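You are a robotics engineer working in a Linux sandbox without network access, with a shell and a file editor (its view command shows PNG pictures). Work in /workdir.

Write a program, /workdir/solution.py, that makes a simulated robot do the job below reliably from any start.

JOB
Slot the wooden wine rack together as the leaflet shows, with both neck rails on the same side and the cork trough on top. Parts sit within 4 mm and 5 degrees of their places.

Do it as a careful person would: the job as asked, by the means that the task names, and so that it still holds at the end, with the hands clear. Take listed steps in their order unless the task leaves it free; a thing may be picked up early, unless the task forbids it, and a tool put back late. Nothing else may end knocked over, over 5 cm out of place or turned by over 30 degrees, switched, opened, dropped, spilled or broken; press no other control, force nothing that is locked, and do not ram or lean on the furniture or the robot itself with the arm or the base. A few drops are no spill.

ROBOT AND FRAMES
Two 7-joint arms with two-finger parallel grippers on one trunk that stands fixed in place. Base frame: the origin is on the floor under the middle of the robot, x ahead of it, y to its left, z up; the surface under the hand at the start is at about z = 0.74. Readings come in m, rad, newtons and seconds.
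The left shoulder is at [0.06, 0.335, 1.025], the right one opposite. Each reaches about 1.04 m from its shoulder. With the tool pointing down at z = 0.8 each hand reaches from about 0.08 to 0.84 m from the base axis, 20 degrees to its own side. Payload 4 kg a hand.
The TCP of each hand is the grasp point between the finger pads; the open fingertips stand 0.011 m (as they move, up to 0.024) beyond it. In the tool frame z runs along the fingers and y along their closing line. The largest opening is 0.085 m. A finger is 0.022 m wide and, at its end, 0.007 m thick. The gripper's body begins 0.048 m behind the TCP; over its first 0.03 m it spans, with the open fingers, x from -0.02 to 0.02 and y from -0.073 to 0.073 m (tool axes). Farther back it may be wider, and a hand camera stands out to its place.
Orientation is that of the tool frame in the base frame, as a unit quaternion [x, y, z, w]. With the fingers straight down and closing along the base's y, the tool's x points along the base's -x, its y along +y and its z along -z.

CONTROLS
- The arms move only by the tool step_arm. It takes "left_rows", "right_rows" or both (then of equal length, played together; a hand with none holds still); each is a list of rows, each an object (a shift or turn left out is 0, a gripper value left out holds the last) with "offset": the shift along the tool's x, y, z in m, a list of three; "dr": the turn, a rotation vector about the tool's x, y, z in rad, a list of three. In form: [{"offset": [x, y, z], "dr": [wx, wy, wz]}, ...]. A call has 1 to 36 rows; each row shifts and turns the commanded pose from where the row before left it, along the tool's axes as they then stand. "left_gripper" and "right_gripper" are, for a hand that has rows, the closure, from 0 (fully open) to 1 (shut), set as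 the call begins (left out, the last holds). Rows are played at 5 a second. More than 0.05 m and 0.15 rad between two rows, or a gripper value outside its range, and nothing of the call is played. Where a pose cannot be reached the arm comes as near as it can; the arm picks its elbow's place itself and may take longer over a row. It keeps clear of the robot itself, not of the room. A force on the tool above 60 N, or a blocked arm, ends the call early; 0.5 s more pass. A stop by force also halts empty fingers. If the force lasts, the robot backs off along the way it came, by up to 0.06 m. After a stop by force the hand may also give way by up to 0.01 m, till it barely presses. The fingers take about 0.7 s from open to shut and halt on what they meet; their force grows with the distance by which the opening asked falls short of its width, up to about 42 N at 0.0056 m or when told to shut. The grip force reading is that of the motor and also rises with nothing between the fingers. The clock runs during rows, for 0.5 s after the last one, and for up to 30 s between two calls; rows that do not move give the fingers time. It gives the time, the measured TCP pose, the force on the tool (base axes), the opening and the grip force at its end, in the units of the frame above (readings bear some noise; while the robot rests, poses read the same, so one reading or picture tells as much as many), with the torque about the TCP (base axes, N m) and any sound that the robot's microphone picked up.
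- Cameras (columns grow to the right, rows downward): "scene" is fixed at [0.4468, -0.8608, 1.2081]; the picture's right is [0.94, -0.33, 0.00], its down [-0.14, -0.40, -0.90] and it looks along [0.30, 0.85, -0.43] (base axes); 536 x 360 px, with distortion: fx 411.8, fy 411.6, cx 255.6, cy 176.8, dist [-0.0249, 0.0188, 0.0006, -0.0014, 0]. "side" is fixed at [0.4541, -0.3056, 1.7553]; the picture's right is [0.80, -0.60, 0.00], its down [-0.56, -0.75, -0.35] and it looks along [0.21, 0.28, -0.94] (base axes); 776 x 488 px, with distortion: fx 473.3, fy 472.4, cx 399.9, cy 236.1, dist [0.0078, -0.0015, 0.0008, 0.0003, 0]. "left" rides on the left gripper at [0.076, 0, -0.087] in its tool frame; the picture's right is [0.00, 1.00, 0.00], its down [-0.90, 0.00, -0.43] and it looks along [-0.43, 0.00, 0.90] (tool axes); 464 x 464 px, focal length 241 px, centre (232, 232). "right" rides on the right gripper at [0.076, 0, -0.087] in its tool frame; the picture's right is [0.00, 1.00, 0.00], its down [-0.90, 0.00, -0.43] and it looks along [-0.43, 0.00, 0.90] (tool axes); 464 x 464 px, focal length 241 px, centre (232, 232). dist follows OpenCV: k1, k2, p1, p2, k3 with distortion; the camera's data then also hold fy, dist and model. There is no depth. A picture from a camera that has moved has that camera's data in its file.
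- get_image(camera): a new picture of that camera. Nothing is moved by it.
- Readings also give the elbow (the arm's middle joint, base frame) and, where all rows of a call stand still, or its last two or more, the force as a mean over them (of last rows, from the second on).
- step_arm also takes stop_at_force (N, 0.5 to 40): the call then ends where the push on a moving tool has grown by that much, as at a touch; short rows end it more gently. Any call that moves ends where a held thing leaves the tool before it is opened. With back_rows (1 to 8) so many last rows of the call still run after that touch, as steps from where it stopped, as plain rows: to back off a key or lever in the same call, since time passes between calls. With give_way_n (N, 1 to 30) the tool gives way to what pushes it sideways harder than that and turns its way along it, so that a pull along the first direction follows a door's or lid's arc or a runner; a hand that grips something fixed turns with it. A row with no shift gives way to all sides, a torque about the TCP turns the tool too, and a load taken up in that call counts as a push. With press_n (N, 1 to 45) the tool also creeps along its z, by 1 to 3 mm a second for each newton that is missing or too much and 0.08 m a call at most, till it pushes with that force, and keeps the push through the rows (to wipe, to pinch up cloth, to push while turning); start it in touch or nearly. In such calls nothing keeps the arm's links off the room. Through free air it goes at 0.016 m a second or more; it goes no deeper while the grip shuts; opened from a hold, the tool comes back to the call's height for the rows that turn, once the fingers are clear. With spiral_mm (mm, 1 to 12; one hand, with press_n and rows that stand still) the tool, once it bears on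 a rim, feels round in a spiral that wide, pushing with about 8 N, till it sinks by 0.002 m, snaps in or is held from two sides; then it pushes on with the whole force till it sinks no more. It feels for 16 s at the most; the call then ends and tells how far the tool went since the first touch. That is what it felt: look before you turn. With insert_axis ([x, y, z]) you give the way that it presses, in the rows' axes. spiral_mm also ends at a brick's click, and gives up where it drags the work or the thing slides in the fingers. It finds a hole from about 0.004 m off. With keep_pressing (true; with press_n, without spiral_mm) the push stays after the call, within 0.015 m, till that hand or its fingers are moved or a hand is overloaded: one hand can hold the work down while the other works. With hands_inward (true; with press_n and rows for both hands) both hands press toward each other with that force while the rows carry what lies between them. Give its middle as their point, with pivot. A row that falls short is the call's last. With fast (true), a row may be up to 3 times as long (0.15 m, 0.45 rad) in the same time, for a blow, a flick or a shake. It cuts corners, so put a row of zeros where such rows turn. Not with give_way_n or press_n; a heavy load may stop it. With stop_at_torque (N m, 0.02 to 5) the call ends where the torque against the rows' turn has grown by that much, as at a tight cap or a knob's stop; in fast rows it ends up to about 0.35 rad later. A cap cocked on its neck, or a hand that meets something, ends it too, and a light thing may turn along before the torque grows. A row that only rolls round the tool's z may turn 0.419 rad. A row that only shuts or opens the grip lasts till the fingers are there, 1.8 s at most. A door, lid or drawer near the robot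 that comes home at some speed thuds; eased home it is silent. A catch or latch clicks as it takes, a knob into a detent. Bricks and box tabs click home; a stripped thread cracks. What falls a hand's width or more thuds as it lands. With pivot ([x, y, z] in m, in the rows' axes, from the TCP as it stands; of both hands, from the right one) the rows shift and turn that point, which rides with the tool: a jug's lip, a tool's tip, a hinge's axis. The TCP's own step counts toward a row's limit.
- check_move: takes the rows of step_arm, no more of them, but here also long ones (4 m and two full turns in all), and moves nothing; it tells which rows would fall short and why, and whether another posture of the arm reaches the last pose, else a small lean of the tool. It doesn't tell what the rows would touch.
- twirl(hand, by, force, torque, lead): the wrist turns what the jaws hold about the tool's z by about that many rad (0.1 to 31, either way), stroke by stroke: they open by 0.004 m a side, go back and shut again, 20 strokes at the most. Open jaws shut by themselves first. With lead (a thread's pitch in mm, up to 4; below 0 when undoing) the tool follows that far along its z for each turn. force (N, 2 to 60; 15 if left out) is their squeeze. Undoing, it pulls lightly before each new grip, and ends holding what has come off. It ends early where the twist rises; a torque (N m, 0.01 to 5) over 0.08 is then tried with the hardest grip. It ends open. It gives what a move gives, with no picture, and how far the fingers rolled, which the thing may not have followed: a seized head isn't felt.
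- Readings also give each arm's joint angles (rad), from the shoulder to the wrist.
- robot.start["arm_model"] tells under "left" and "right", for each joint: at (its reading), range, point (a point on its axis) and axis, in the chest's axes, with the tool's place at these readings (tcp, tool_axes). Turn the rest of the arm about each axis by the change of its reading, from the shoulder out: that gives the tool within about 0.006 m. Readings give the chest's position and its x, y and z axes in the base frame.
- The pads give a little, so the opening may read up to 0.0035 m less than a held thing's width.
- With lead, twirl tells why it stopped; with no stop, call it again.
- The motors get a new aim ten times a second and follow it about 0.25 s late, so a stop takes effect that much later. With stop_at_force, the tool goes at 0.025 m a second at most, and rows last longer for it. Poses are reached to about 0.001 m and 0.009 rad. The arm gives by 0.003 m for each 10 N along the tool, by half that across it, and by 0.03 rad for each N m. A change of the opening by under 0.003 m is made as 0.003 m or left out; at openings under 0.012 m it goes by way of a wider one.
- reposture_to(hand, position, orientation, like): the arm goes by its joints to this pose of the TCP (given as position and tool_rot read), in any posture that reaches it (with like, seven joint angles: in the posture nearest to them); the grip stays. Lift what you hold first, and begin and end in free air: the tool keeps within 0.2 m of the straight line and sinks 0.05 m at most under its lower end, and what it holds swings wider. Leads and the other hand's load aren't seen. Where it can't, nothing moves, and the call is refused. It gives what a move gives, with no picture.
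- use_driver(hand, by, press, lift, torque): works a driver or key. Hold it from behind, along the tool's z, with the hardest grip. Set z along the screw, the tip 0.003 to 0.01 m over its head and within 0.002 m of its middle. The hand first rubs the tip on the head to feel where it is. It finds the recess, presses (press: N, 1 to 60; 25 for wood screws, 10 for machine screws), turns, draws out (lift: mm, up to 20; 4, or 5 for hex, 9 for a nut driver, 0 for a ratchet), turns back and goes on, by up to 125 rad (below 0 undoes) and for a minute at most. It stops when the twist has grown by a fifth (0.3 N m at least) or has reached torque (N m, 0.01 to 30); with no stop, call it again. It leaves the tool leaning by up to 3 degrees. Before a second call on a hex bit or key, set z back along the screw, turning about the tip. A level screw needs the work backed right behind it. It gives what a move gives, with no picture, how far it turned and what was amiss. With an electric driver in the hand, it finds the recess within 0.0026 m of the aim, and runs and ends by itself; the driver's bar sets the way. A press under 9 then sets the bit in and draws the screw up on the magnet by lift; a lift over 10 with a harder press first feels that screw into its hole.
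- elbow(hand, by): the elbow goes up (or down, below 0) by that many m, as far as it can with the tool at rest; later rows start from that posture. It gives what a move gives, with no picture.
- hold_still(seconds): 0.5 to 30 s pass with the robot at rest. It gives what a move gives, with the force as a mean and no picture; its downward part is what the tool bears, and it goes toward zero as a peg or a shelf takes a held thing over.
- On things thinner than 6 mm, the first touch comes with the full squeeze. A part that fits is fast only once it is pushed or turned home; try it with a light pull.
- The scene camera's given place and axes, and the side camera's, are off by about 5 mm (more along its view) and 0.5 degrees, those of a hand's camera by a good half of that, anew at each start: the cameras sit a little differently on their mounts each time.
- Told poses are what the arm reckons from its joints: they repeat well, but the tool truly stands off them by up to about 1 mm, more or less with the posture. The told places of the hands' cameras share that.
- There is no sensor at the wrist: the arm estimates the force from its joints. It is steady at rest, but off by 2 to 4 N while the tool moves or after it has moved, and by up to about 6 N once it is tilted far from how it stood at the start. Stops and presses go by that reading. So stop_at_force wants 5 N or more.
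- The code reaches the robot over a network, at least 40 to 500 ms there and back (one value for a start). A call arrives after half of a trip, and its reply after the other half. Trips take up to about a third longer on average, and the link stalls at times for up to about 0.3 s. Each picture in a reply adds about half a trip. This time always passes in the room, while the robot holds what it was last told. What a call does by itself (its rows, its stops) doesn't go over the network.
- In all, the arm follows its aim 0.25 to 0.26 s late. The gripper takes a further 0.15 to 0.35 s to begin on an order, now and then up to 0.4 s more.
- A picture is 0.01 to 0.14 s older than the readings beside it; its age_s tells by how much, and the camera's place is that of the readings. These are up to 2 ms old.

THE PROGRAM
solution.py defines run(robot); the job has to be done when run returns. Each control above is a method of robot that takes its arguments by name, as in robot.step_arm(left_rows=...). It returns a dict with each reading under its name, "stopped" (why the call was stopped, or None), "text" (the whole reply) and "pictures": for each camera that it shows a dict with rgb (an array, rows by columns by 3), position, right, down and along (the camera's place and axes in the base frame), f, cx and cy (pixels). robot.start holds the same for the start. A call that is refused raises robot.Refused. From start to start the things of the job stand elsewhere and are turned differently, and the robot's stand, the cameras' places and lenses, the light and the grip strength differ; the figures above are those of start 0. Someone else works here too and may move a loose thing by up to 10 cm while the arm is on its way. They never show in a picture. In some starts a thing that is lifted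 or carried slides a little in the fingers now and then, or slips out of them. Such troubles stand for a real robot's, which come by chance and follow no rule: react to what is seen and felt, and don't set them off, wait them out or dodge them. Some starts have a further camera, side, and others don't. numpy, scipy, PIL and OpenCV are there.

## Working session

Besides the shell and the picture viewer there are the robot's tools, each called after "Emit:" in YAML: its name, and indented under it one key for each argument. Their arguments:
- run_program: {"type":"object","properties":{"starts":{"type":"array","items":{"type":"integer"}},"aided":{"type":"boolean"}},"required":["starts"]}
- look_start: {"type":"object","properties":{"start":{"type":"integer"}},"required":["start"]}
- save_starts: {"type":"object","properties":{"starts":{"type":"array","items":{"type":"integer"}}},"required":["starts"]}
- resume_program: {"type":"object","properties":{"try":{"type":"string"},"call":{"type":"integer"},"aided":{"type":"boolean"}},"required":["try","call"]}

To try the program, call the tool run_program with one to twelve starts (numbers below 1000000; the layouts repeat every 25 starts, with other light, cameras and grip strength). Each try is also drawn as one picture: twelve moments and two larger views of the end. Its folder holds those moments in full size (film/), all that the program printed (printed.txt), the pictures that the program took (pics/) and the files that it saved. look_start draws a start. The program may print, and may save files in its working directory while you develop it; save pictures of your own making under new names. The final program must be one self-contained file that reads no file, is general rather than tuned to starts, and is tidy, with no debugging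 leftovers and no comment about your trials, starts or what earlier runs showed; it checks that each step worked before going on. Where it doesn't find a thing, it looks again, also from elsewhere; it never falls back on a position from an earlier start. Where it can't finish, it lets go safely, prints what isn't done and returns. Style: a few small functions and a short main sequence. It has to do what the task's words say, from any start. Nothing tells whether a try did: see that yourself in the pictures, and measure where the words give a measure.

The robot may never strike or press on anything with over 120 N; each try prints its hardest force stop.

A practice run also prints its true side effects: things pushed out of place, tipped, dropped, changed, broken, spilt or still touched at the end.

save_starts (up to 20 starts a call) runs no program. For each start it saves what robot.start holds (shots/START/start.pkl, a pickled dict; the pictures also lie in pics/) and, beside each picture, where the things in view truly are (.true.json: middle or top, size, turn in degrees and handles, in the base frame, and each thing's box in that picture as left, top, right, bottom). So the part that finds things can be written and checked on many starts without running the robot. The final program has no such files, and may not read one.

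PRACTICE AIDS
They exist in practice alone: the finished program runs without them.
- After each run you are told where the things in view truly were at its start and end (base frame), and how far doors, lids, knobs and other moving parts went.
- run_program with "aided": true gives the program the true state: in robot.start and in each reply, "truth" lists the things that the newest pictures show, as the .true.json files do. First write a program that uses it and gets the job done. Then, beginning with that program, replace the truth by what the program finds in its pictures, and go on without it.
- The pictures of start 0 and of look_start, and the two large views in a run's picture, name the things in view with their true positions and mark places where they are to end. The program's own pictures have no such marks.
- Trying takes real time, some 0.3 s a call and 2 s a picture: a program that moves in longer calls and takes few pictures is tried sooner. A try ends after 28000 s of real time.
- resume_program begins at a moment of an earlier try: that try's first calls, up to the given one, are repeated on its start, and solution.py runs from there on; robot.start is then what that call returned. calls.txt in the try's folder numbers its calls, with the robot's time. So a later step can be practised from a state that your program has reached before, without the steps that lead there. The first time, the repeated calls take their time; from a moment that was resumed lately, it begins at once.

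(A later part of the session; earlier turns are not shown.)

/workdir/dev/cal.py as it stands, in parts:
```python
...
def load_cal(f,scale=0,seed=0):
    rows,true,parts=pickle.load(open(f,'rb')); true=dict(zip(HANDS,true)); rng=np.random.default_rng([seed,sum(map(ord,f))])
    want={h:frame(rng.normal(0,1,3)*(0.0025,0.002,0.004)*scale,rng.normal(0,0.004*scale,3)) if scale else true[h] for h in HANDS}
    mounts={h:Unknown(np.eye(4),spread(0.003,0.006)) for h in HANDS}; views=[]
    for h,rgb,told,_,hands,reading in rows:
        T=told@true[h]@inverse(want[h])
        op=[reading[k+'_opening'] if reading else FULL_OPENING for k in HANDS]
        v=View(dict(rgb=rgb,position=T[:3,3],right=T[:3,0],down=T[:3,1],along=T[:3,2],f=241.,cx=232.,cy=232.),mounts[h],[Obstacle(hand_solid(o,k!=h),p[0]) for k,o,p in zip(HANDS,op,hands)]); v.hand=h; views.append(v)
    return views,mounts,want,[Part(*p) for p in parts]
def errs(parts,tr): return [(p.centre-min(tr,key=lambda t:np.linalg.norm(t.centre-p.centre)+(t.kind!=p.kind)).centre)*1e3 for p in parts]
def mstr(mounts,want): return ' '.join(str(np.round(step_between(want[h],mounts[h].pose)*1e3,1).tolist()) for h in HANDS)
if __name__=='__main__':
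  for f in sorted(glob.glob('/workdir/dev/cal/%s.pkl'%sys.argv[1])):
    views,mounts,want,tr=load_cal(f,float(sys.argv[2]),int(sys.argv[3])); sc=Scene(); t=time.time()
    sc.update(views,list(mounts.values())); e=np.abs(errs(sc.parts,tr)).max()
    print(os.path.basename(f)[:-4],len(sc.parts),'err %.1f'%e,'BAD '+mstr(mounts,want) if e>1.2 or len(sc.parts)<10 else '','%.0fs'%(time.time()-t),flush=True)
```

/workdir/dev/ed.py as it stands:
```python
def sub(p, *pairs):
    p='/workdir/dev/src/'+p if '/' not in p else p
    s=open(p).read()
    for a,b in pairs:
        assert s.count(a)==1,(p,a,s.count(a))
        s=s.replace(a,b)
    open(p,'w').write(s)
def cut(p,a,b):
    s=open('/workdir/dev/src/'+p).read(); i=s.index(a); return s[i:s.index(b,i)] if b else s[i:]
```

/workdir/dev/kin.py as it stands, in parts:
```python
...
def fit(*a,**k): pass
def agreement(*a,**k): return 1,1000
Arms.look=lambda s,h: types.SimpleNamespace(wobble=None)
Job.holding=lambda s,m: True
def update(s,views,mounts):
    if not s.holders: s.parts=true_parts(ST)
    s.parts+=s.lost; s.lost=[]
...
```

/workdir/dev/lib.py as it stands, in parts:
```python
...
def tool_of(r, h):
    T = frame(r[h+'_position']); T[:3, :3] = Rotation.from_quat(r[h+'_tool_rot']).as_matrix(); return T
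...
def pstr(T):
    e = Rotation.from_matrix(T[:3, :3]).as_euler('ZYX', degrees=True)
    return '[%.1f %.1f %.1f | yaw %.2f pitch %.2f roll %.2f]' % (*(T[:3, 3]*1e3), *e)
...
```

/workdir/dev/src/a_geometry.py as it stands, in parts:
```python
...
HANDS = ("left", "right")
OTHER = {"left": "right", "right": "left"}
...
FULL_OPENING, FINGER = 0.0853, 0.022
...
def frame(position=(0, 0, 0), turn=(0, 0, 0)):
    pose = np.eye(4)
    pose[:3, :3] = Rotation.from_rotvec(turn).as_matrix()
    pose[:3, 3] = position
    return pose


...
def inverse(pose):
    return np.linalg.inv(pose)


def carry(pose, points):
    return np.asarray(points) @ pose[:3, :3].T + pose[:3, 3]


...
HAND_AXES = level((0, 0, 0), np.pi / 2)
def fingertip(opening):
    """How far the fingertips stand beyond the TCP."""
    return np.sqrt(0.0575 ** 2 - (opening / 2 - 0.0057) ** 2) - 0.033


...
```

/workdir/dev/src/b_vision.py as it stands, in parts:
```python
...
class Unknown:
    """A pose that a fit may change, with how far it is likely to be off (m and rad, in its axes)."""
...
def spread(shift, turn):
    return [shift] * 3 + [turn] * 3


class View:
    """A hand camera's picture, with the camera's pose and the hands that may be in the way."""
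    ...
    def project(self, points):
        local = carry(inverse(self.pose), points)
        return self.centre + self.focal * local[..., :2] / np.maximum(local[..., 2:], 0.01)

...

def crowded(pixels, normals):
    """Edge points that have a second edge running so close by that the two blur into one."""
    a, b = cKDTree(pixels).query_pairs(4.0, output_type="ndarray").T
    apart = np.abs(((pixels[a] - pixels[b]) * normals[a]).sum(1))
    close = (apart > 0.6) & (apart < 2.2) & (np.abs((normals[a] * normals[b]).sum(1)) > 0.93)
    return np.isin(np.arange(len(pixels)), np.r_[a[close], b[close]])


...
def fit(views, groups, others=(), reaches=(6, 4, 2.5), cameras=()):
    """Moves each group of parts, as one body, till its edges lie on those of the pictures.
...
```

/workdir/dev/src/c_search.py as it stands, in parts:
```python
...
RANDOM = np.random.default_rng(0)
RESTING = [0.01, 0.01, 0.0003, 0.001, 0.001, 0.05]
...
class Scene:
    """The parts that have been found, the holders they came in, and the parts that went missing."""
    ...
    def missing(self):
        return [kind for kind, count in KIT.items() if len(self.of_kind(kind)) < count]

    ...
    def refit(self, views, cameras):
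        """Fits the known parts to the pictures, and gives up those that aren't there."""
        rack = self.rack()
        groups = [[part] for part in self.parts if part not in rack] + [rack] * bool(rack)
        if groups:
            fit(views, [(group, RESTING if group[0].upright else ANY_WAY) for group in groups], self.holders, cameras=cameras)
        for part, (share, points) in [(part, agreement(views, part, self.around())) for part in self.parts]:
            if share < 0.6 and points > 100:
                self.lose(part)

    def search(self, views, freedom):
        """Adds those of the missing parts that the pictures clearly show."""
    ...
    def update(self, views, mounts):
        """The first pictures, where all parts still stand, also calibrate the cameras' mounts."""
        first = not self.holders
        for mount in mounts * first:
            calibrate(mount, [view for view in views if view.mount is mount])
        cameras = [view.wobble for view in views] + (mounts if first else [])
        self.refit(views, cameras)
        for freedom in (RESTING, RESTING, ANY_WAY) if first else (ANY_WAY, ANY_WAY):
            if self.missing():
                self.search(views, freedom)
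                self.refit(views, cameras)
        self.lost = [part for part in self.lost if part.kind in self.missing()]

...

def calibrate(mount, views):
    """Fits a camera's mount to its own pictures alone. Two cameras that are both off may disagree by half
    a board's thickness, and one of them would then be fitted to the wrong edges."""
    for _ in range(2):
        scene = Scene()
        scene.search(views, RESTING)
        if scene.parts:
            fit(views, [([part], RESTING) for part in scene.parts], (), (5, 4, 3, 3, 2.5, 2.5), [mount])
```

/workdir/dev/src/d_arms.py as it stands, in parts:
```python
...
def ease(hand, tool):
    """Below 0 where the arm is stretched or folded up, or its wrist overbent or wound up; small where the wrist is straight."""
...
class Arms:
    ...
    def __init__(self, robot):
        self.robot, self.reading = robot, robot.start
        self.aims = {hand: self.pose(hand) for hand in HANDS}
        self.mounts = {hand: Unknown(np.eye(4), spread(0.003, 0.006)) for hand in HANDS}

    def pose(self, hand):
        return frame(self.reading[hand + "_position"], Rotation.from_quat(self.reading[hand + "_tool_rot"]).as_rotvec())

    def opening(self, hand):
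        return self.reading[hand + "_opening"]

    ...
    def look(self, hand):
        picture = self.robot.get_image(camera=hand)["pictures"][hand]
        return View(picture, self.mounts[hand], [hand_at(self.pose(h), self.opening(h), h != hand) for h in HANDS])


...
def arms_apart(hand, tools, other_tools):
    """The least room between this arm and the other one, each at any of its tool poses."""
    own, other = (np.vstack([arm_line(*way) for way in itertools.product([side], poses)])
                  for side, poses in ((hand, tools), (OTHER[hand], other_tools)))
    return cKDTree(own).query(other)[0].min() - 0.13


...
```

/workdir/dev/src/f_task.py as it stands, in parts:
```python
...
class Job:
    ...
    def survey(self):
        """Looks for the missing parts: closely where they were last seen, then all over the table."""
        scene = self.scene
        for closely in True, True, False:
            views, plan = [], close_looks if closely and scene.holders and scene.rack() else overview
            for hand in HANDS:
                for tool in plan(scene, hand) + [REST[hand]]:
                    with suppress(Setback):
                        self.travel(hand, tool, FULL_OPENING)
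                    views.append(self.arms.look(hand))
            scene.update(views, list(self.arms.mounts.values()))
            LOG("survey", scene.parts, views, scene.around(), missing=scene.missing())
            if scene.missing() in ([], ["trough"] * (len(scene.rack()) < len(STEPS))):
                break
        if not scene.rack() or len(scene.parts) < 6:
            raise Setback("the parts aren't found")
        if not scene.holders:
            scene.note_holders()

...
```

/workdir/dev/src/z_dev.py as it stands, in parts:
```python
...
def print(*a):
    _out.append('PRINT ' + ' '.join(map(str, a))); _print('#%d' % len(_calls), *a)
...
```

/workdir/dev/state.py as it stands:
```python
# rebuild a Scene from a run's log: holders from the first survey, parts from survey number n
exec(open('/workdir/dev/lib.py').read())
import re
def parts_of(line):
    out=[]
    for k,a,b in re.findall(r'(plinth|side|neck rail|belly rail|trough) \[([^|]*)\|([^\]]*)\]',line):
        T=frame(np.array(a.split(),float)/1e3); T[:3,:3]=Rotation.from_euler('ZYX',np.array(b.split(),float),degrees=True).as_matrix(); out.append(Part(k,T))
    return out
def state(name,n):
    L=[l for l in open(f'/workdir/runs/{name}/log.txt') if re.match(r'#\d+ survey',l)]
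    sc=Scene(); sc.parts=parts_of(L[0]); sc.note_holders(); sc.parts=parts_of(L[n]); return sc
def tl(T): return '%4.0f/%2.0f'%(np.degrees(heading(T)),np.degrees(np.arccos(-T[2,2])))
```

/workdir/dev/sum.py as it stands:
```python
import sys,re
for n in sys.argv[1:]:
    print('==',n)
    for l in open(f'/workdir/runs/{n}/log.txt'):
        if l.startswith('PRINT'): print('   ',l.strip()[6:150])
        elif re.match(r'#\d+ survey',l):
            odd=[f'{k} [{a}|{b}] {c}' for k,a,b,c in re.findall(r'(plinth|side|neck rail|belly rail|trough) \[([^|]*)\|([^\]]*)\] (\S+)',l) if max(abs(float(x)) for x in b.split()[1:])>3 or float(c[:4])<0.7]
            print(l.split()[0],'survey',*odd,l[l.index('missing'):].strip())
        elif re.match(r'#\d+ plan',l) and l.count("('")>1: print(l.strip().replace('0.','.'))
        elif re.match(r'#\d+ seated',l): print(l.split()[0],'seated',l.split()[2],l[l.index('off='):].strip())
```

View /tmp/a.png

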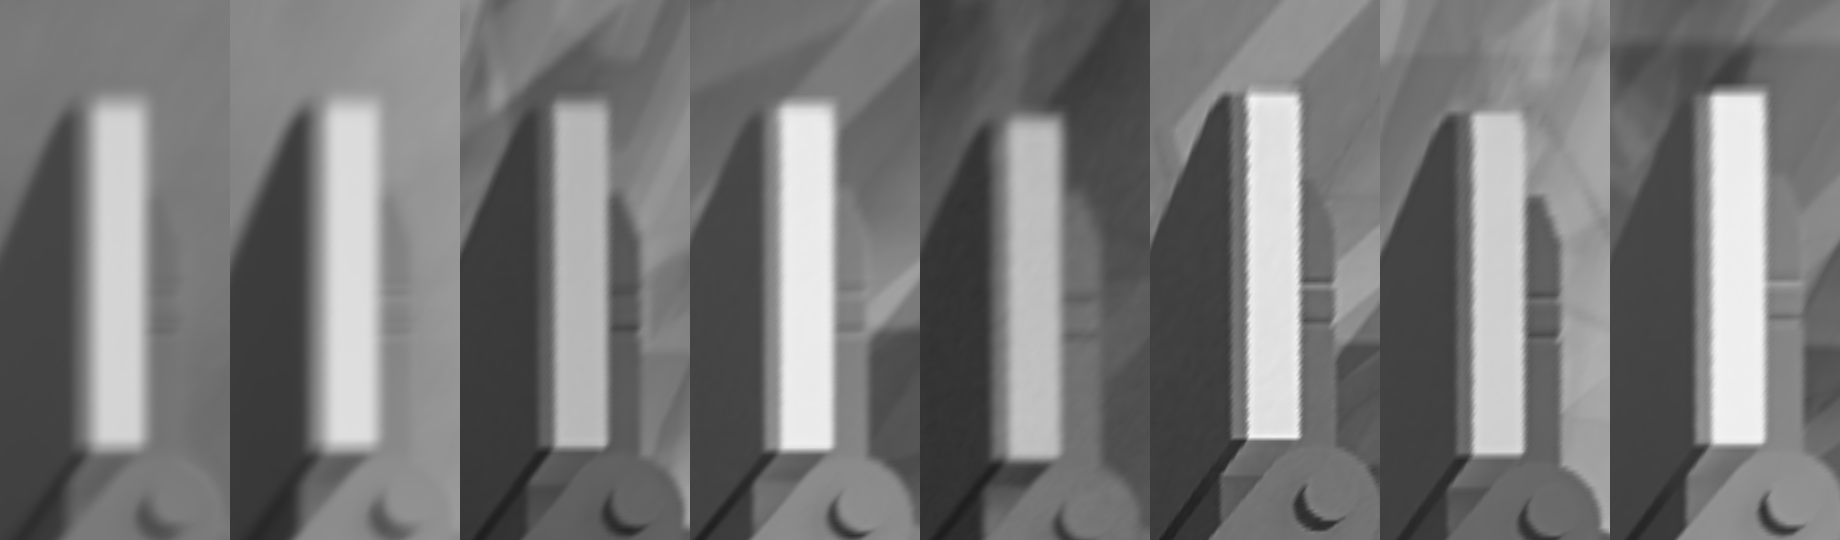

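```bash
cd /workdir; python3 - <<'E'
exec(open('/workdir/dev/ed.py').read())
sub('c_search.py',('''        for mount in mounts * first:
            calibrate(mount, [view for view in views if view.mount is mount])
''',''),(cut('c_search.py','\n\n\ndef calibrate',None),'\n'))
sub('b_vision.py',('''def crowded(''','''def camera_mount(picture, tool, opening):
    """How far a hand's camera is off its told place, by where its picture shows the bright flanks of the finger pads."""
    view = View(picture, Unknown(np.eye(4), 0), [])
    rim = [(u, v) for u in (-1, 1) for v in np.linspace(-0.9, 0.9, 10)] + [(u, v) for u in (-0.5, 0, 0.5) for v in (-1, 1)]
    rims = [carry(tool, [(FINGER / 2, side * (opening / 2 + 0.0042 + u * (0.0027 + out)), fingertip(opening) - 0.0209 + v * (0.0175 + out))
                         for u, v in rim for side in (-1, 1)]) for out in (-0.001, 0.001)]
    grey, best = np.log(view.image.mean(2)), np.zeros(3)
    for step in 0.001, 0.0002:
        shifts = best + step * np.mgrid[-15:16, -15:16, -15:16].reshape(3, -1).T
        inside, outside = (cv2.remap(grey, view.project(points - (shifts @ view.told[:3, :3].T)[:, None]).astype(np.float32), None, cv2.INTER_LINEAR)
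                           for points in rims)
        best = shifts[np.tanh(inside - outside).sum(1).argmax()]
    return Unknown(frame(best), spread(0.0012, 0.006))


def crowded('''))
sub('d_arms.py',("self.mounts = {hand: Unknown(np.eye(4), spread(0.003, 0.006)) for hand in HANDS}",
 'self.mounts = {hand: camera_mount(robot.get_image(camera=hand)["pictures"][hand], self.pose(hand), self.opening(hand)) for hand in HANDS}'))
E
cat > /tmp/e17.py <<'E'
exec(open('/workdir/dev/cal.py').read().split("if __name__")[0])
E0,E1=[],[]
for f in sorted(glob.glob('/workdir/dev/cal/*.pkl')):
    views,mounts,want,tr=load_cal(f); n=os.path.basename(f)[:-4]; s=n
    for h in HANDS:
        e=[]
        for v in [v for v in views if v.hand==h][:4]:
            T=v.told; pic=dict(rgb=np.sqrt(v.image)-40,position=T[:3,3],right=T[:3,0],down=T[:3,1],along=T[:3,2],f=241.,cx=232.,cy=232.)
            tool=v.hands[HANDS.index(h)].pose@inverse(HAND_AXES); e.append(camera_mount(pic,tool,FULL_OPENING).pose[:3,3])
        pf=f'/workdir/runs/{n}/pics/000_{h}.png'
        if os.path.exists(pf) and os.path.exists(f'/workdir/runs/{n}/calls.pkl'):
            st=pickle.load(open(f'/workdir/runs/{n}/calls.pkl','rb'))[0]; j=json.load(open(pf[:-3]+'json')); 
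            pic=dict(rgb=cv2.imread(pf)[:,:,::-1],**{k:np.array(j[k]) for k in ('position','right','down','along','f','cx','cy')})
            e0=camera_mount(pic,tool_of(st,h),st[h+'_opening']).pose[:3,3]; E0.append(e0-np.mean(e,0))
        c=np.array([0,0.03,0.11]); t=carry(want[h],c)-c
        E1.append(np.mean(e,0)-t); s+=' %s range %.1f'%(np.round((np.mean(e,0)-t)*1e3,1),np.ptp(e,axis=0).max()*1e3)
    if np.abs(E1[-2:]).max()>0.0017: print(s)
for E in E0,E1: print(len(E),np.mean(E,0)*1e3,np.std(E,0)*1e3,np.abs(E).max(0)*1e3)
E
ls runs/015_start51/pics | head -8; cat runs/015_start51/pics/000_left.json | head -c 600; time python3 /tmp/e17.py
```

```text
000_left.json
000_left.png
000_right.json
000_right.png
000_scene.json
000_scene.png
000_side.json
000_side.png
{"position": [0.4131, 0.2377, 1.1179], "right": [-0.0012, 1.0, 0.0017], "down": [0.903, 0.0003, 0.4296], "along": [0.4296, 0.0021, -0.903], "f": 241.0, "cx": 232.0, "cy": 232.0, "age_s": 0.029}40 [ 0.34  -1.137  1.871] [2.801 2.457 5.098] [10.7   8.45 15.7 ]
56 [-0.042  0.049 -0.947] [0.349 0.38  0.406] [0.802 1.072 1.683]
real	1m20.791s
user	1m8.697s
sys	0m11.831s
```

```bash
cd /workdir; python3 - <<'E'
exec(open('/workdir/dev/ed.py').read())
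sub('b_vision.py',(cut('b_vision.py','def camera_mount','def crowded'),'''def locate_camera(views, tool):
    """Shifts a camera's mount to where its pictures, the last taken at this tool pose, show the bright flanks of the open pads."""
    view, best = views[-1], np.zeros(3)
    view.mount.pose, grey = np.eye(4), np.mean([np.log(view.image.mean(2)) for view in views], axis=0)
    rim = [(u, v) for u in (-1, 1) for v in np.linspace(-0.9, 0.9, 10)] + [(u, v) for u in (-0.5, 0, 0.5) for v in (-1, 1)]
    rims = [carry(tool, [(FINGER / 2, side * (0.0465 + u * (0.0027 + out)), -0.0098 + v * (0.0175 + out))
                         for u, v in rim for side in (-1, 1)]) for out in (-0.001, 0.001)]
    for step in 0.001, 0.0002:
        shifts = best + step * np.mgrid[-15:16, -15:16, -15:16].reshape(3, -1).T
        pixels = (view.project(points - (shifts @ view.told[:3, :3].T)[:, None]) for points in rims)
        inside, outside = (cv2.remap(grey, at.astype(np.float32), None, cv2.INTER_LINEAR) for at in pixels)
        best = shifts[np.tanh(inside - outside).sum(1).argmax()]
    view.mount.pose = view.mount.prior = frame(best)


'''))
sub('d_arms.py',('self.mounts = {hand: camera_mount(robot.get_image(camera=hand)["pictures"][hand], self.pose(hand), self.opening(hand)) for hand in HANDS}',
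"self.mounts = {hand: Unknown(np.eye(4), spread(0.0008, 0.006)) for hand in HANDS}"))
sub('f_task.py',('''                    views.append(self.arms.look(hand))
''','''                    views.append(self.arms.look(hand))
                if not scene.holders:
                    locate_camera([view for view in views if view.mount is views[-1].mount], self.arms.pose(hand))
'''))
sub('/workdir/dev/cal.py',("    sc.update(views,list(mounts.values()));","""    for h in HANDS:
        own=[v for v in views if v.hand==h]; locate_camera(own,own[-1].hands[HANDS.index(h)].pose@inverse(HAND_AXES)); mounts[h].spread=np.array(spread(0.0008,0.006))
    sc.update(views,list(mounts.values()));"""))
sub('/workdir/dev/kin.py',("def agreement(","def locate_camera(*a): pass\ndef agreement("),("wobble=None","wobble=None,mount=None"))
E
cat > /tmp/e17.py <<'E'
exec(open('/workdir/dev/cal.py').read().split("if __name__")[0])
E1=[]
for f in sorted(glob.glob('/workdir/dev/cal/*.pkl')):
    views,mounts,want,tr=load_cal(f)
    for h in HANDS:
        own=[v for v in views if v.hand==h]; locate_camera(own,own[-1].hands[HANDS.index(h)].pose@inverse(HAND_AXES))
        c=np.array([0,0.03,0.11]); E1.append(mounts[h].pose[:3,3]-(carry(want[h],c)-c))
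for E in E1,: print(len(E),np.mean(E,0)*1e3,np.std(E,0)*1e3,np.abs(E).max(0)*1e3)
E
python3 /tmp/e17.py; export OMP_NUM_THREADS=1; (timeout 500 python3 dev/cal.py '01[135]*' 0 0 > /tmp/c1.txt 2>&1 &); timeout 500 python3 dev/cal.py '010*' 0 0 > /tmp/c2.txt 2>&1; cat /tmp/c1.txt /tmp/c2.txt
```

```text
56 [-0.03   0.355 -0.457] [0.425 0.414 0.529] [1.125 1.441 1.724]
011_start7 10 err 0.9  36s
013_start18 10 err 0.5  38s
013_start20 10 err 1.4 BAD [-0.8, 0.3, -0.1, 1.2, 3.0, -0.5] [-0.2, -0.5, -0.9, -0.7, 1.4, -0.7] 38s
015_start34 10 err 0.8  39s
015_start48 10 err 1.5 BAD [0.7, 0.7, -0.9, 0.7, -1.6, -0.2] [0.2, 0.6, -0.8, 1.0, -0.5, -0.3] 38s
015_start51 10 err 1.3 BAD [0.3, 0.5, 0.9, 2.0, -0.6, 0.3] [-0.4, 0.4, -0.3, 0.8, 2.1, 0.2] 39s
015_start77 10 err 1.4 BAD [0.4, 0.5, -0.3, 1.5, 0.2, 0.5] [0.3, 0.3, -0.8, 0.2, 0.8, 0.5] 38s
010_start1 10 err 0.7  33s
010_start10 10 err 5.8 BAD [0.0, -0.0, -0.8, 0.8, -0.9, 0.9] [-0.1, 0.2, -0.7, 1.1, -0.5, 0.4] 49s
010_start12 10 err 2.4 BAD [0.3, -0.1, -0.9, 0.9, -0.3, 1.4] [0.7, 0.9, -0.2, 2.5, -1.3, 1.3] 32s
010_start15 10 err 1.1  32s
010_start16 10 err 1.1  31s
010_start2 10 err 0.8  30s
010_start4 10 err 5.1 BAD [-0.0, -0.1, -0.5, 0.4, 0.4, 0.4] [0.0, -0.1, -0.9, -0.2, 0.5, 0.3] 31s
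010_start5 10 err 1.0  31s
010_start6 10 err 1.1  31s
010_start8 10 err 2.6 BAD [0.2, 0.5, -0.4, 0.6, -0.7, -0.5] [-0.0, -0.0, -0.1, -0.0, -0.4, -0.8] 54s
010_start9 10 err 0.6  31s
```

```bash
cd /workdir; cat > /tmp/e18.py <<'E'
exec(open('/workdir/dev/cal.py').read().split("if __name__")[0])
import copy
for n in sys.argv[1:]:
  views,mounts,want,tr=load_cal(f'/workdir/dev/cal/{n}.pkl')
  for h in HANDS:
    own=[v for v in views if v.hand==h]; locate_camera(own,own[-1].hands[HANDS.index(h)].pose@inverse(HAND_AXES))
  sc=Scene(); sc.search(views,RESTING); P=[p.pose for p in sc.parts]; print(n,len(sc.parts),mstr(mounts,want))
  for sp in 0.0008,0.003:
    for p,T in zip(sc.parts,P): p.pose=T
    for m in mounts.values(): m.pose=m.prior; m.spread=np.array(spread(sp,0.006))
    for v in views: v.wobble.pose=np.eye(4)
    for k in range(2):
        fit(views,[([p],RESTING) for p in sc.parts],(),cameras=[v.wobble for v in views]+list(mounts.values()))
        e=np.array(errs(sc.parts,tr)); i=np.abs(e).max(1).argmax()
        print('  ',sp,mstr(mounts,want),sc.parts[i].kind,np.round(e[i],1),'mean',np.round(e.mean(0),1),'%.3f'%np.mean([agreement(views,p,sc.parts)[0] for p in sc.parts]))
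E
export OMP_NUM_THREADS=1; python3 /tmp/e18.py 013_start20 015_start48 010_start10 > /tmp/c1.txt & python3 /tmp/e18.py 015_start51 015_start77 010_start4 > /tmp/c2.txt; wait; cat /tmp/c1.txt /tmp/c2.txt
```

```text
013_start20 10 [-1.0, 0.2, -0.5, 6.4, 6.5, -3.9] [-0.3, -0.3, -0.2, -3.0, -0.2, -6.7]
   0.0008 [-0.8, 0.3, -0.1, 1.2, 3.0, -0.5] [-0.2, -0.6, -0.9, -0.7, 1.4, -0.7] trough [ 0.4 -0.3  1.4] mean [ 0.2 -0.3  0.6] 0.857
   0.0008 [-0.5, 0.3, -0.1, 0.8, 2.0, -0.5] [-0.4, -0.4, -0.9, -0.7, 1.6, -0.7] trough [ 0.2 -0.3  1.4] mean [ 0.1 -0.2  0.5] 0.857
   0.003 [-0.6, 0.3, -0.0, 1.3, 3.0, -0.6] [-0.2, -0.6, -1.1, -0.8, 1.4, -0.8] trough [ 0.4 -0.4  1.4] mean [ 0.2 -0.5  0.6] 0.857
   0.003 [-0.3, 0.3, 0.0, 0.9, 1.9, -0.5] [-0.3, -0.4, -1.0, -0.7, 1.7, -0.6] trough [ 0.2 -0.4  1.5] mean [ 0.1 -0.4  0.6] 0.857
015_start48 10 [1.2, 1.3, -0.7, 4.4, -7.5, 3.3] [0.4, 1.6, -1.0, 6.2, -3.7, -0.6]
   0.0008 [0.7, 0.7, -0.9, 0.7, -1.4, -0.2] [0.2, 0.6, -0.8, 1.0, -0.3, -0.3] neck rail [-0.5 -0.2  1.4] mean [-0.3 -0.1  0.9] 0.882
   0.0008 [0.7, 0.6, -0.9, 0.7, -1.1, -0.2] [0.3, 0.6, -0.8, 0.8, -0.2, -0.2] neck rail [-0.4 -0.3  1.2] mean [-0.4 -0.2  0.9] 0.882
   0.003 [0.3, 0.2, -0.9, 0.5, -1.3, -0.1] [0.1, 0.1, -0.8, 0.7, -0.4, -0.3] neck rail [-0.1  0.   1.4] mean [0.  0.1 0.9] 0.882
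   0.003 [0.3, 0.1, -0.9, 0.4, -1.0, 0.0] [0.1, 0.1, -0.8, 0.5, -0.3, -0.1] neck rail [0.  0.  1.1] mean [0.  0.  0.9] 0.882
010_start10 9 [-0.3, -0.0, 0.3, -2.4, 2.9, 5.0] [-0.4, 0.4, -0.5, 2.2, -1.5, -3.1]
   0.0008 [-0.1, -0.0, -1.0, 0.9, -0.7, 0.7] [-0.1, 0.1, -0.7, 0.9, -0.7, 0.3] belly rail [0.2 0.3 1.4] mean [0.1 0.3 0.9] 0.893
   0.0008 [-0.0, -0.0, -0.9, 0.9, -0.8, 0.8] [-0.1, 0.2, -0.7, 1.0, -0.5, 0.3] belly rail [0.2 0.3 1.3] mean [0.1 0.3 0.9] 0.893
   0.003 [0.1, -0.1, -1.3, 0.8, -1.0, 0.6] [0.1, 0.0, -0.8, 0.9, -0.8, 0.1] belly rail [0.2 0.2 1.4] mean [0.2 0.2 1. ] 0.893
   0.003 [0.2, -0.1, -1.2, 0.7, -1.1, 0.7] [0.1, 0.1, -0.8, 1.0, -0.7, 0.2] belly rail [0.2 0.2 1.4] mean [0.1 0.2 0.9] 0.893
015_start51 10 [-0.2, 0.4, 0.7, -2.5, -3.1, 2.2] [-0.2, 0.2, -0.8, -0.9, 4.8, -5.8]
   0.0008 [0.3, 0.5, 0.9, 2.0, -0.6, 0.3] [-0.4, 0.4, -0.3, 0.9, 2.1, 0.2] trough [-0.2 -0.4  1.3] mean [ 0.1 -0.3 -0.2] 0.873
   0.0008 [0.1, 0.4, 0.7, 1.5, 0.4, 0.1] [-0.3, 0.1, -0.2, 0.4, 1.6, -0.1] trough [-0.  -0.3  0.8] mean [ 0.1 -0.3 -0.2] 0.875
   0.003 [0.6, 0.5, 1.0, 2.1, -0.7, 0.4] [-0.3, 0.5, -0.2, 1.0, 2.1, 0.3] trough [-0.3 -0.6  1.2] mean [ 0.1 -0.5 -0.2] 0.873
   0.003 [0.2, 0.3, 0.7, 1.5, 0.3, 0.2] [-0.2, 0.2, -0.1, 0.5, 1.5, 0.0] trough [-0.  -0.4  0.8] mean [ 0.2 -0.3 -0.2] 0.875
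015_start77 10 [0.5, 1.1, -0.2, 5.3, -1.7, 2.8] [1.1, 0.7, 0.2, -3.5, -5.4, 3.8]
   0.0008 [0.4, 0.5, -0.3, 1.5, 0.2, 0.5] [0.3, 0.3, -0.8, 0.2, 0.8, 0.5] side [-0.2 -0.6  1.4] mean [-0.1 -0.6  0.7] 0.890
   0.0008 [0.4, 0.5, -0.3, 1.3, 0.1, 0.4] [0.3, 0.2, -0.7, 0.1, 0.7, 0.3] side [-0.2 -0.5  1.2] mean [-0.1 -0.5  0.7] 0.890
   0.003 [0.2, 0.1, -0.3, 1.3, 0.2, 0.9] [0.0, 0.1, -0.9, 0.0, 1.0, 0.8] side [-0.1 -0.4  1.4] mean [ 0.2 -0.4  0.7] 0.891
   0.003 [0.2, 0.1, -0.3, 1.1, 0.2, 0.7] [-0.0, -0.0, -0.9, -0.1, 0.9, 0.6] side [-0.  -0.3  1.2] mean [ 0.2 -0.3  0.7] 0.891
010_start4 10 [-0.2, -0.2, -0.4, 0.5, 0.0, 0.1] [0.2, 0.1, -1.3, -0.3, -0.2, 3.0]
   0.0008 [-0.0, -0.1, -0.5, 0.4, 0.4, 0.4] [0.0, -0.1, -0.9, -0.2, 0.5, 0.3] trough [-0.1 -0.2  1. ] mean [ 0.  -0.2  0.7] 0.853
   0.0008 [-0.0, -0.1, -0.5, 0.3, 0.3, 0.3] [0.0, -0.1, -0.9, -0.1, 0.4, 0.3] trough [-0.1 -0.1  1. ] mean [ 0.  -0.1  0.7] 0.854
   0.003 [0.0, 0.0, -0.5, 0.5, 0.3, 0.1] [-0.0, -0.2, -0.8, -0.2, 0.5, 0.1] trough [-0.  -0.1  1. ] mean [ 0.  -0.1  0.7] 0.853
   0.003 [0.0, -0.0, -0.5, 0.3, 0.1, 0.1] [-0.0, -0.1, -0.8, -0.1, 0.4, 0.1] trough [-0.  -0.1  1. ] mean [ 0.  -0.1  0.7] 0.854
```

```bash
cd /workdir; python3 - <<'E'
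exec(open('/workdir/dev/ed.py').read())
sub('d_arms.py',("spread(0.0008, 0.006)","spread(0.002, 0.006)"))
sub('c_search.py',("for group in groups], self.holders, cameras=cameras)","for group in groups], self.holders, (6, 4, 3, 2.5, 2.5), cameras)"))
sub('/workdir/dev/cal.py',("spread(0.0008,0.006)","spread(0.002,0.006)"),
("'BAD '+mstr(mounts,want) if e>1.2 or len(sc.parts)<10 else ''","[(p.kind,np.round(d,1).tolist(),'%.2f(%d)'%agreement(views,p,sc.parts),p.upright) for p,d in zip(sc.parts,errs(sc.parts,tr)) if np.abs(d).max()>1.8],sc.missing()"),
("sc=Scene(); t=time.time()","sc=Scene(); t=time.time(); RANDOM=np.random.default_rng(int(sys.argv[3]))"))
E
export OMP_NUM_THREADS=1; (timeout 570 python3 dev/cal.py '0[01][1-9]*' 0 1 > /tmp/c1.txt 2>&1 &); timeout 570 python3 dev/cal.py '010*' 0 1 > /tmp/c2.txt 2>&1; sleep 100; cat /tmp/c1.txt /tmp/c2.txt
```

```text
004_start0 10 err 1.0 [] [] 38s
005_start14 10 err 2.0 [('trough', [-0.4, -0.4, 2.0], '0.84(1664)', np.False_)] [] 41s
005_start17 10 err 1.0 [] [] 24s
005_start31 10 err 1.2 [] [] 26s
005_start33 10 err 2.7 [('trough', [-0.2, -2.7, -0.4], '0.79(1655)', np.False_)] [] 49s
005_start44 10 err 1.2 [] [] 47s
005_start49 10 err 1.3 [] [] 45s
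005_start7 10 err 5.1 [('trough', [-5.1, -0.3, 0.4], '0.69(651)', np.True_)] [] 24s
009_start13 10 err 2.1 [('plinth', [-0.0, 0.6, 1.9], '0.91(4982)', np.True_), ('neck rail', [-0.1, 0.5, 2.1], '0.84(2055)', np.True_), ('neck rail', [-0.1, 0.5, 2.1], '0.90(1616)', np.True_), ('belly rail', [-0.1, 0.5, 2.0], '0.93(1454)', np.True_), ('belly rail', [-0.1, 0.5, 2.1], '0.88(1565)', np.True_)] [] 24s
011_start7 10 err 1.0 [] [] 27s
013_start18 10 err 0.5 [] [] 29s
013_start20 10 err 4.7 [('trough', [-4.7, -0.3, 1.4], '0.65(1814)', np.True_)] [] 29s
014_start52 10 err 0.6 [] [] 30s
010_start1 10 err 0.7 [] [] 26s
010_start10 10 err 5.8 [('trough', [-0.5, 5.8, 1.9], '0.97(207)', np.False_)] [] 39s
010_start12 10 err 2.4 [('trough', [-0.2, -1.2, 2.4], '0.65(1556)', np.True_)] [] 26s
010_start15 10 err 1.1 [] [] 25s
010_start16 10 err 1.0 [] [] 27s
010_start2 10 err 0.7 [] [] 34s
010_start4 10 err 1.0 [] [] 28s
010_start5 10 err 1.0 [] [] 27s
010_start6 10 err 1.0 [] [] 30s
010_start8 10 err 2.5 [('trough', [-0.2, -2.5, -0.6], '0.79(1656)', np.False_)] [] 46s
010_start9 10 err 0.6 [] [] 25s
```

```bash
cd /workdir; python3 dev/sum.py 015_start48 | head -24 | cut -c1-260; sed -n '/^#22[0-9] /,$p' runs/015_start48/log.txt | grep -n "" | sed -n '/ 31[0-9] t/,/ 35[0-9] t/p' | cut -d: -f2- | cut -c1-210 | head -50
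```

```text
== 015_start48
#38 survey missing=[]
    Setback: the rack isn't where it was
#93 survey neck rail [687.1 223.6 766.8|1.0 0.1 -89.7] 0.90(1399) missing=[]
    Setback: the neck rail isn't seen in the hand
#158 survey neck rail [686.3 217.4 766.2|1.1 -0.1 -89.3] 0.84(1642) missing=[]
#182 seated neck off=[-0.2, -0.4, 1.0, 13.2, -9.5, 0.9]
#212 seated belly off=[0.4, -1.0, 1.9, 10.6, 45.6, -1.1]
    Setback: the side isn't where it was
#244 survey neck rail [682.0 212.5 766.9|1.1 -0.1 -88.1] 0.91(335) neck rail [717.8 93.1 788.3|-29.3 -0.3 0.6] 0.68(691) missing=['plinth']
#276 survey neck rail [684.2 218.0 767.4|1.1 -0.1 -90.0] 0.93(1685) missing=[]
#302 seated side off=[1.9, 0.8, -0.8, -9.7, -6.3, 0.7]
#326 seated side off=[0.8, 0.5, -0.5, -9.2, 1.8, -1.9]
#326 plan moves=[('left', [.011, -.008, .0, -1.571, -.0, -.0]), ('right', [.096, -.0, .017, -.0, -2.094, -.0]), ('left', [-.003, .0, .013, 3.035, -.0, .813])]
    Setback: the left hand didn't get there (out of reach)
#368 survey neck rail [1047.7 353.3 745.3|-58.9 0.4 -90.0] 0.95(1791) missing=[]
    Setback: no neck rail is in sight and in reach
#370 survey side [688.9 -287.9 804.7|1.0 -0.0 -0.1] 0.00(0)/0.84(271) side [687.7 -240.0 804.3|1.0 0.1 -0.2] 0.00(0)/0.89(281) neck rail [1047.6 355.3 744.9|-60.1 -1.1 -89.8] 0.98(207)/0.00(0) trough [689.7 -344.4 762.5|1.0 0.5 6.4] 0.00(0)/0.93(544) missing=[
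    Setback: no neck rail is in sight and in reach
#372 survey side [688.9 -287.8 804.7|1.0 -0.0 -0.1] 0.00(0)/0.83(271) side [687.7 -240.0 804.3|1.0 0.1 -0.2] 0.00(0)/0.90(284) neck rail [1047.2 355.4 745.4|-60.2 -1.2 -89.8] 0.98(207)/0.00(0) trough [685.8 -351.1 779.1|1.5 3.9 8.7] 0.00(0)/0.91(544) missing=[
    Setback: no neck rail is in sight and in reach
#374 survey side [688.8 -287.8 804.7|1.0 -0.0 -0.1] 0.00(0)/0.84(271) side [687.7 -240.0 804.3|1.0 0.1 -0.2] 0.00(0)/0.89(281) neck rail [1047.1 355.6 745.4|-60.1 -1.1 -89.7] 0.98(207)/0.00(0) trough [685.8 -351.1 780.0|1.5 4.4 8.9] 0.00(0)/0.91(544) missing=[
    Setback: no neck rail is in sight and in reach
#376 survey side [688.8 -287.9 804.7|1.0 -0.0 -0.1] 0.00(0)/0.84(271) side [687.6 -240.0 804.3|1.0 0.1 -0.2] 0.00(0)/0.88(281) neck rail [1047.1 355.8 745.3|-60.1 -1.1 -89.7] 0.97(207)/0.00(0) trough [685.8 -351.2 780.1|1.5 4.4 8.8] 0.00(0)/0.92(544) missing=[
  310 t755 repo l n0 [491.7 239.1 954.4|-59.3 -43.8 -179.6] F[1.0, -1.2, 0.4] o85.2 g0 e[0.19, 0.37, 1.42] j[-1.1, 0.8, 2.2]
#310 route up=0.18 down=0.088 nearest=0.023
  311 t758 step r n7 [692.0 -188.6 1023.0|1.1 -10.0 179.8] F[-2.0, 1.4, 0.2] o12.0 g27 e[0.33, -0.27, 1.34] j[0.0, 1.4, -0.2]
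  312 t761 repo r n0 [592.1 82.1 1023.6|60.7 -10.7 -179.5] F[-1.9, 1.2, 0.7] o12.0 g27 e[0.32, -0.16, 1.31] j[-0.0, 1.5, 0.4]
  313 t762 step r n4 [592.1 82.2 936.6|60.5 -10.7 -179.5] F[-2.4, 0.0, 0.0] o12.0 g27 e[0.32, -0.16, 1.3] j[-0.1, 1.2, 0.5]
#315 measure side [588.0 76.5 899.6|60.8 -1.0 -0.1] 0.67(118)/0.91(276) plinth [676.5 29.0 766.8|60.7 -0.4 0.4] 0.63(476)/0.49(558) held=[-0.7, -0.0, 0.7, -13.2, -5.3, 3.6]
#315 stroke stroke=0 off=[-0.9, 1.4, 47.0, -9.4, -9.6, 2.7] rack=[np.float64(12.8), np.float64(9.5), np.float64(9.4), np.float64(0.8)]
  316 t765 step r n2 [592.2 82.2 936.5|60.5 -10.7 -179.5] F[-2.4, 0.1, -0.1] o12.0 g27 e[0.32, -0.15, 1.31] j[-0.1, 1.2, 0.5]
  317 t767 step r n6 [594.9 83.4 917.4|60.4 -10.0 -179.0] F[-1.7, 0.1, 0.2] o12.0 g27 e[0.33, -0.15, 1.3] j[-0.1, 1.2, 0.5]
#319 measure side [590.4 77.6 880.2|60.8 -0.2 0.2] 0.75(119)/0.84(307) plinth [676.6 29.2 766.7|60.7 -0.4 0.4] 0.65(476)/0.48(543) held=[0.2, -0.1, -0.3, -1.2, 0.7, -0.7]
#319 stroke stroke=1 off=[0.9, -0.5, 27.9, -2.1, 2.6, 1.2] rack=[np.float64(12.8), np.float64(9.8), np.float64(8.2), np.float64(0.3)]
  320 t772 step r n16 [594.3 83.6 889.9|60.4 -10.0 -179.0] F[-3.0, 0.5, 0.0] o12.0 g27 e[0.33, -0.15, 1.29] j[-0.1, 1.1, 0.5]
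#322 measure side [589.8 78.3 851.7|60.8 -0.5 0.2] 0.81(118)/0.79(289) plinth [676.4 29.4 766.8|60.7 -0.3 0.3] 0.54(421)/0.64(528) held=[0.4, 0.3, -0.9, -0.5, -4.9, 0.0]
#322 stroke stroke=2 off=[0.7, -0.1, -0.6, -1.4, -3.2, 2.3] rack=[np.float64(10.7), np.float64(10.5), np.float64(7.4), np.float64(-1.4)]
  323 t775 step r n1 [594.4 83.7 890.1|60.4 -10.0 -179.0] F[-3.0, 0.6, 1.4] o24.3 g0 e[0.33, -0.15, 1.29] j[-0.1, 1.1, 0.5]
  324 t777 step r n5 [588.9 71.9 958.5|60.4 -10.0 -179.0] F[-1.6, 1.6, 1.8] o24.3 g0 e[0.32, -0.16, 1.31] j[-0.1, 1.3, 0.5]
#326 seated side [588.9 78.7 852.1|60.6 -0.2 -0.2] 0.88(357)/0.58(378) plinth [676.1 29.5 767.2|60.7 -0.3 0.3] 0.92(351)/0.65(414) off=[0.8, 0.5, -0.5, -9.2, 1.8, -1.9]
#326 plan moves=[('left', [0.011, -0.008, 0.0, -1.571, -0.0, -0.0]), ('right', [0.096, -0.0, 0.017, -0.0, -2.094, -0.0]), ('left', [-0.003, 0.0, 0.013, 3.035, -0.0, 0.813])]
#326 make way
#326 route up=0.0 down=0.0 nearest=0.025
  327 t791 repo r n0 [650.5 -187.0 1081.9|30.4 -15.2 -180.0] F[-1.5, 1.6, 2.5] o24.3 g0 e[0.27, -0.29, 1.39] j[-0.1, 1.3, 0.4]
  328 t793 repo r n0 [579.7 -420.3 1180.1|-0.0 -20.1 -179.8] F[-1.4, 3.1, -0.1] o24.3 g0 e[0.17, -0.36, 1.43] j[-0.1, 1.4, 0.2]
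#328 route up=0.0 down=0.09 nearest=0.019
  329 t797 repo l n0 [555.1 207.9 952.8|-41.7 -30.6 158.8] F[0.1, -1.9, -0.3] o85.2 g0 e[0.27, 0.36, 1.39] j[-0.8, 1.0, 1.4]
  330 t800 repo l n0 [618.4 207.7 935.2|-27.0 -7.9 160.8] F[0.0, -1.2, -0.9] o85.2 g0 e[0.34, 0.33, 1.34] j[-0.4, 1.2, 0.6]
  331 t804 repo l n0 [695.4 218.1 935.1|0.9 0.0 179.9] F[-0.6, -1.8, -0.1] o85.2 g0 e[0.39, 0.28, 1.28] j[-0.0, 1.4, -0.2]
  332 t805 step l n4 [694.8 218.2 845.2|0.9 -0.1 179.9] F[0.9, -1.3, -0.6] o85.2 g0 e[0.4, 0.28, 1.26] j[-0.0, 1.2, -0.2]
  333 t807 step l n1 [694.7 218.2 845.2|1.4 -0.1 179.9] F[-0.5, -1.4, 0.0] o72.3 g0 e[0.4, 0.28, 1.26] j[-0.0, 1.2, -0.2]
#334 confirm neck rail [684.5 215.2 767.5|1.5 -0.5 -90.0] 0.53(286)
#334 confirm neck rail [685.2 214.1 764.7|0.9 0.1 -89.6] 0.96(290)
  335 t809 step l n3 [696.2 214.5 817.8|0.9 -0.0 -179.7] F[-0.4, -1.2, -0.3] o72.3 g0 e[0.41, 0.27, 1.25] j[0.0, 1.2, -0.2]
  336 t812 step l n11 [696.6 214.1 775.7|1.0 -0.0 -179.4] F[-2.5, -0.5, 4.8] o72.9 g1 e[0.42, 0.27, 1.23] j[0.0, 1.1, -0.2]
  337 t814 step l n1 [698.0 216.3 779.2|1.0 -0.2 -179.1] F[-1.8, 2.5, 9.1] o60.0 g27 e[0.42, 0.27, 1.23] j[0.0, 1.1, -0.2]
#337 route up=0.27 down=0.024 nearest=0.005
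  338 t820 step l n10 [696.5 213.9 1042.7|0.9 0.2 -179.3] F[0.7, -0.6, -0.6] o60.0 g26 e[0.4, 0.27, 1.26] j[-0.0, 1.9, -0.2]
  339 t824 repo l n0 [882.4 377.6 1103.9|-7.0 -37.3 -153.1] F[1.2, -2.9, -0.3] o60.0 g26 e[0.39, 0.3, 1.28] j[0.5, 1.1, -0.2]
  340 t827 repo l n0 [977.8 375.5 1223.5|-64.8 -43.5 -107.0] F[2.0, -3.7, 1.9] o60.0 g26 e[0.37, 0.33, 1.31] j[1.1, 0.3, -0.3]
REFUSED reposture_to it found no way there; nothing moved
PRINT Setback: the left hand didn't get there (out of reach)
  342 t835 step l n36 [977.7 372.8 1083.9|-64.6 -43.5 -107.1] F[1.9, -3.3, 2.1] o60.0 g27 e[0.4, 0.18, 1.21] j[0.8, -0.2, -0.9]
  343 t843 step l n36 [976.2 370.7 945.2|-64.6 -43.5 -107.1] F[1.4, -3.3, 1.3] o60.0 g27 e[0.43, 0.13, 1.07] j[0.4, -0.4, -0.9]
  344 t848 step l n23 [975.7 368.4 857.4|-64.8 -43.5 -107.0] F[1.8, -3.9, 1.7] o60.0 g27 e[0.43, 0.13, 0.98] j[0.1, -0.4, -0.9]
  345 t850 step l n1 [975.9 368.6 858.2|-64.8 -43.5 -107.0] F[1.3, -4.1, 2.7] o72.3 g0 e[0.43, 0.13, 0.98] j[0.1, -0.4, -0.9]
  346 t852 step l n5 [908.8 352.5 872.9|-64.8 -43.5 -107.0] F[2.3, -4.1, 2.6] o72.3 g0 e[0.39, 0.07, 0.99] j[0.1, -0.5, -0.9]
#346 route up=0.195 down=0.0 nearest=0.02
  347 t856 step l n6 [909.3 353.0 1068.2|-64.6 -43.5 -107.1] F[2.0, -2.6, 1.8] o72.3 g0 e[0.37, 0.09, 1.18] j[0.6, -0.4, -0.9]
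  348 t860 repo l n0 [852.4 459.9 1172.4|-43.9 -49.5 -105.0] F[2.6, -3.3, 1.7] o72.3 g0 e[0.32, 0.31, 1.36] j[1.8, 0.7, -1.4]
  349 t863 repo l n0 [753.5 508.7 1185.8|-11.0 -47.3 -126.4] F[1.0, -2.2, 1.2] o72.3 g0 e[0.27, 0.32, 1.39] j[1.2, 0.9, -0.9]
  350 t866 repo l n0 [659.8 449.2 1159.6|7.2 -32.3 -153.4] F[1.0, -1.8, 1.2] o72.3 g0 e[0.22, 0.32, 1.42] j[0.6, 1.1, -0.5]
```

View /workdir/runs/015_start48/film.png

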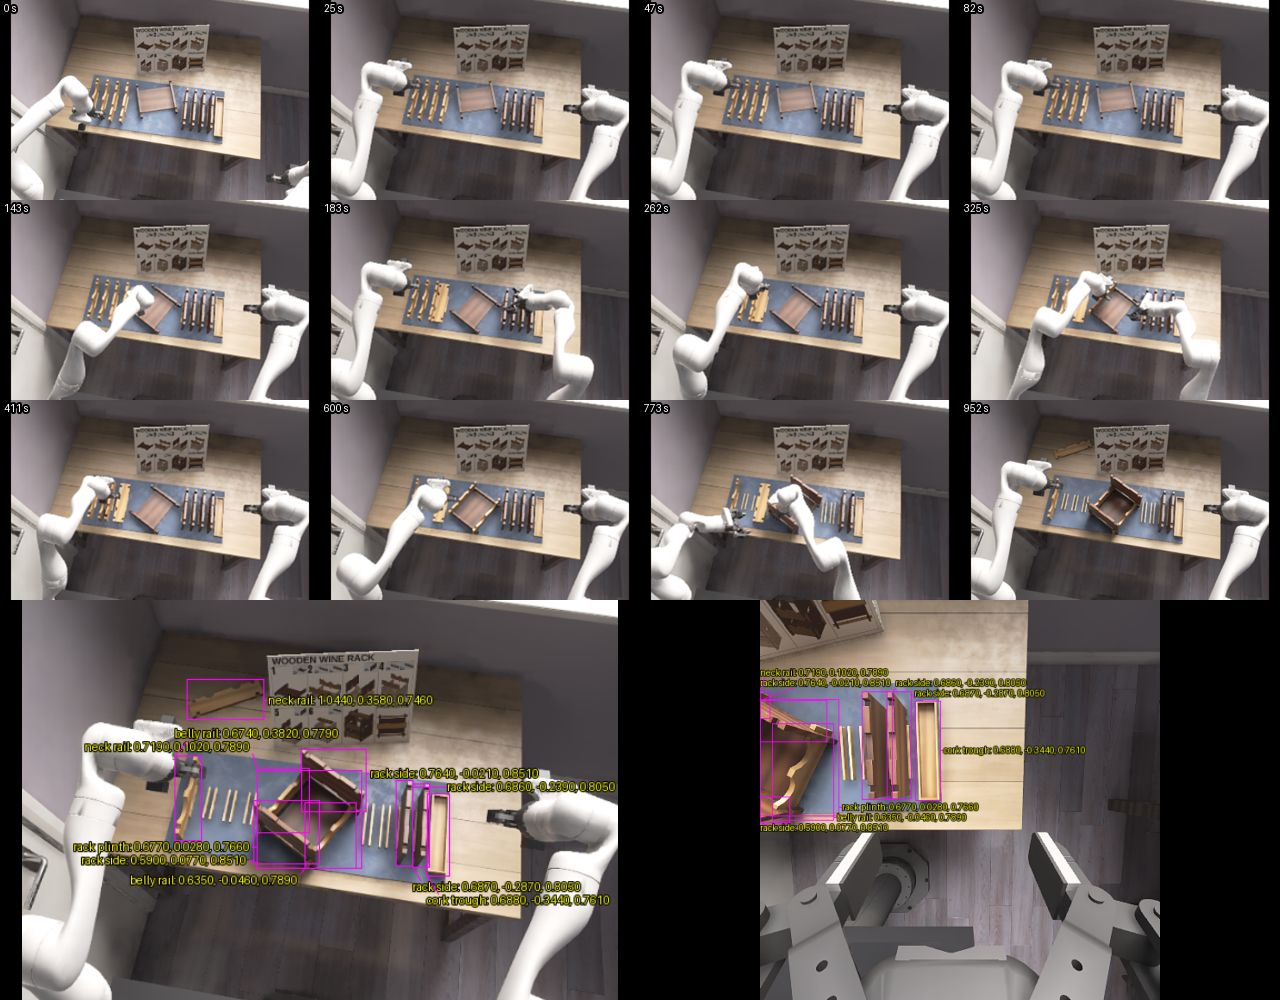

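```bash
cd /workdir; cat > /tmp/e19.py <<'E'
exec(open('/workdir/dev/state.py').read())
for run in ('015_start48','015_start51','015_start34','015_start77'):
  start,calls=pickle.load(open(f'/workdir/runs/{run}/calls.pkl','rb')); last=start; nrep=0
  for i,(n,kw,r) in enumerate(calls):
    if n=='reposture_to':
        nrep+=1
        h=kw['hand']; T=frame(kw['position'],Rotation.from_quat(kw['orientation']).as_rotvec())
        if 'refused' in r or np.abs(np.array(r[h+'_joint angles'])-kw['like']).max()>0.3 or r['stopped']:
            print(run,i+1,h,r.get('refused'),r.get('stopped'),'from',np.round(last[h+'_joint angles'],2),'like',np.round(kw['like'],2),'got',r.get(h+'_joint angles'),pstr(tool_of(last,h)),pstr(T),'apart %.2f'%arms_apart(h,[T],[tool_of(last,OTHER[h])]),'ease %.3f'%ease(h,T))
    if 'left_position' in r: last=r
  print(nrep)
for h in HANDS: print([np.round(j['range'],2).tolist() for j in start['arm_model'][h]['joints']] if 'joints' in start['arm_model'][h] else start['arm_model'][h].keys())
E
python3 /tmp/e19.py
```

```text
015_start48 341 left it found no way there; nothing moved None from [ 0.02  0.83 -0.03  0.8   1.08  0.32 -0.31] like [-0.03  0.76  0.    1.06  1.58 -0.47 -0.36] got None [977.8 375.5 1223.5 | yaw -64.80 pitch -43.52 roll -107.00] [924.9 218.0 1185.5 | yaw -109.61 pitch -25.98 roll -104.36] apart 0.54 ease 0.008
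162
379
676
98
dict_keys(['at', 'range', 'point', 'axis', 'slides', 'tcp', 'tool_axes'])
dict_keys(['at', 'range', 'point', 'axis', 'slides', 'tcp', 'tool_axes'])
```

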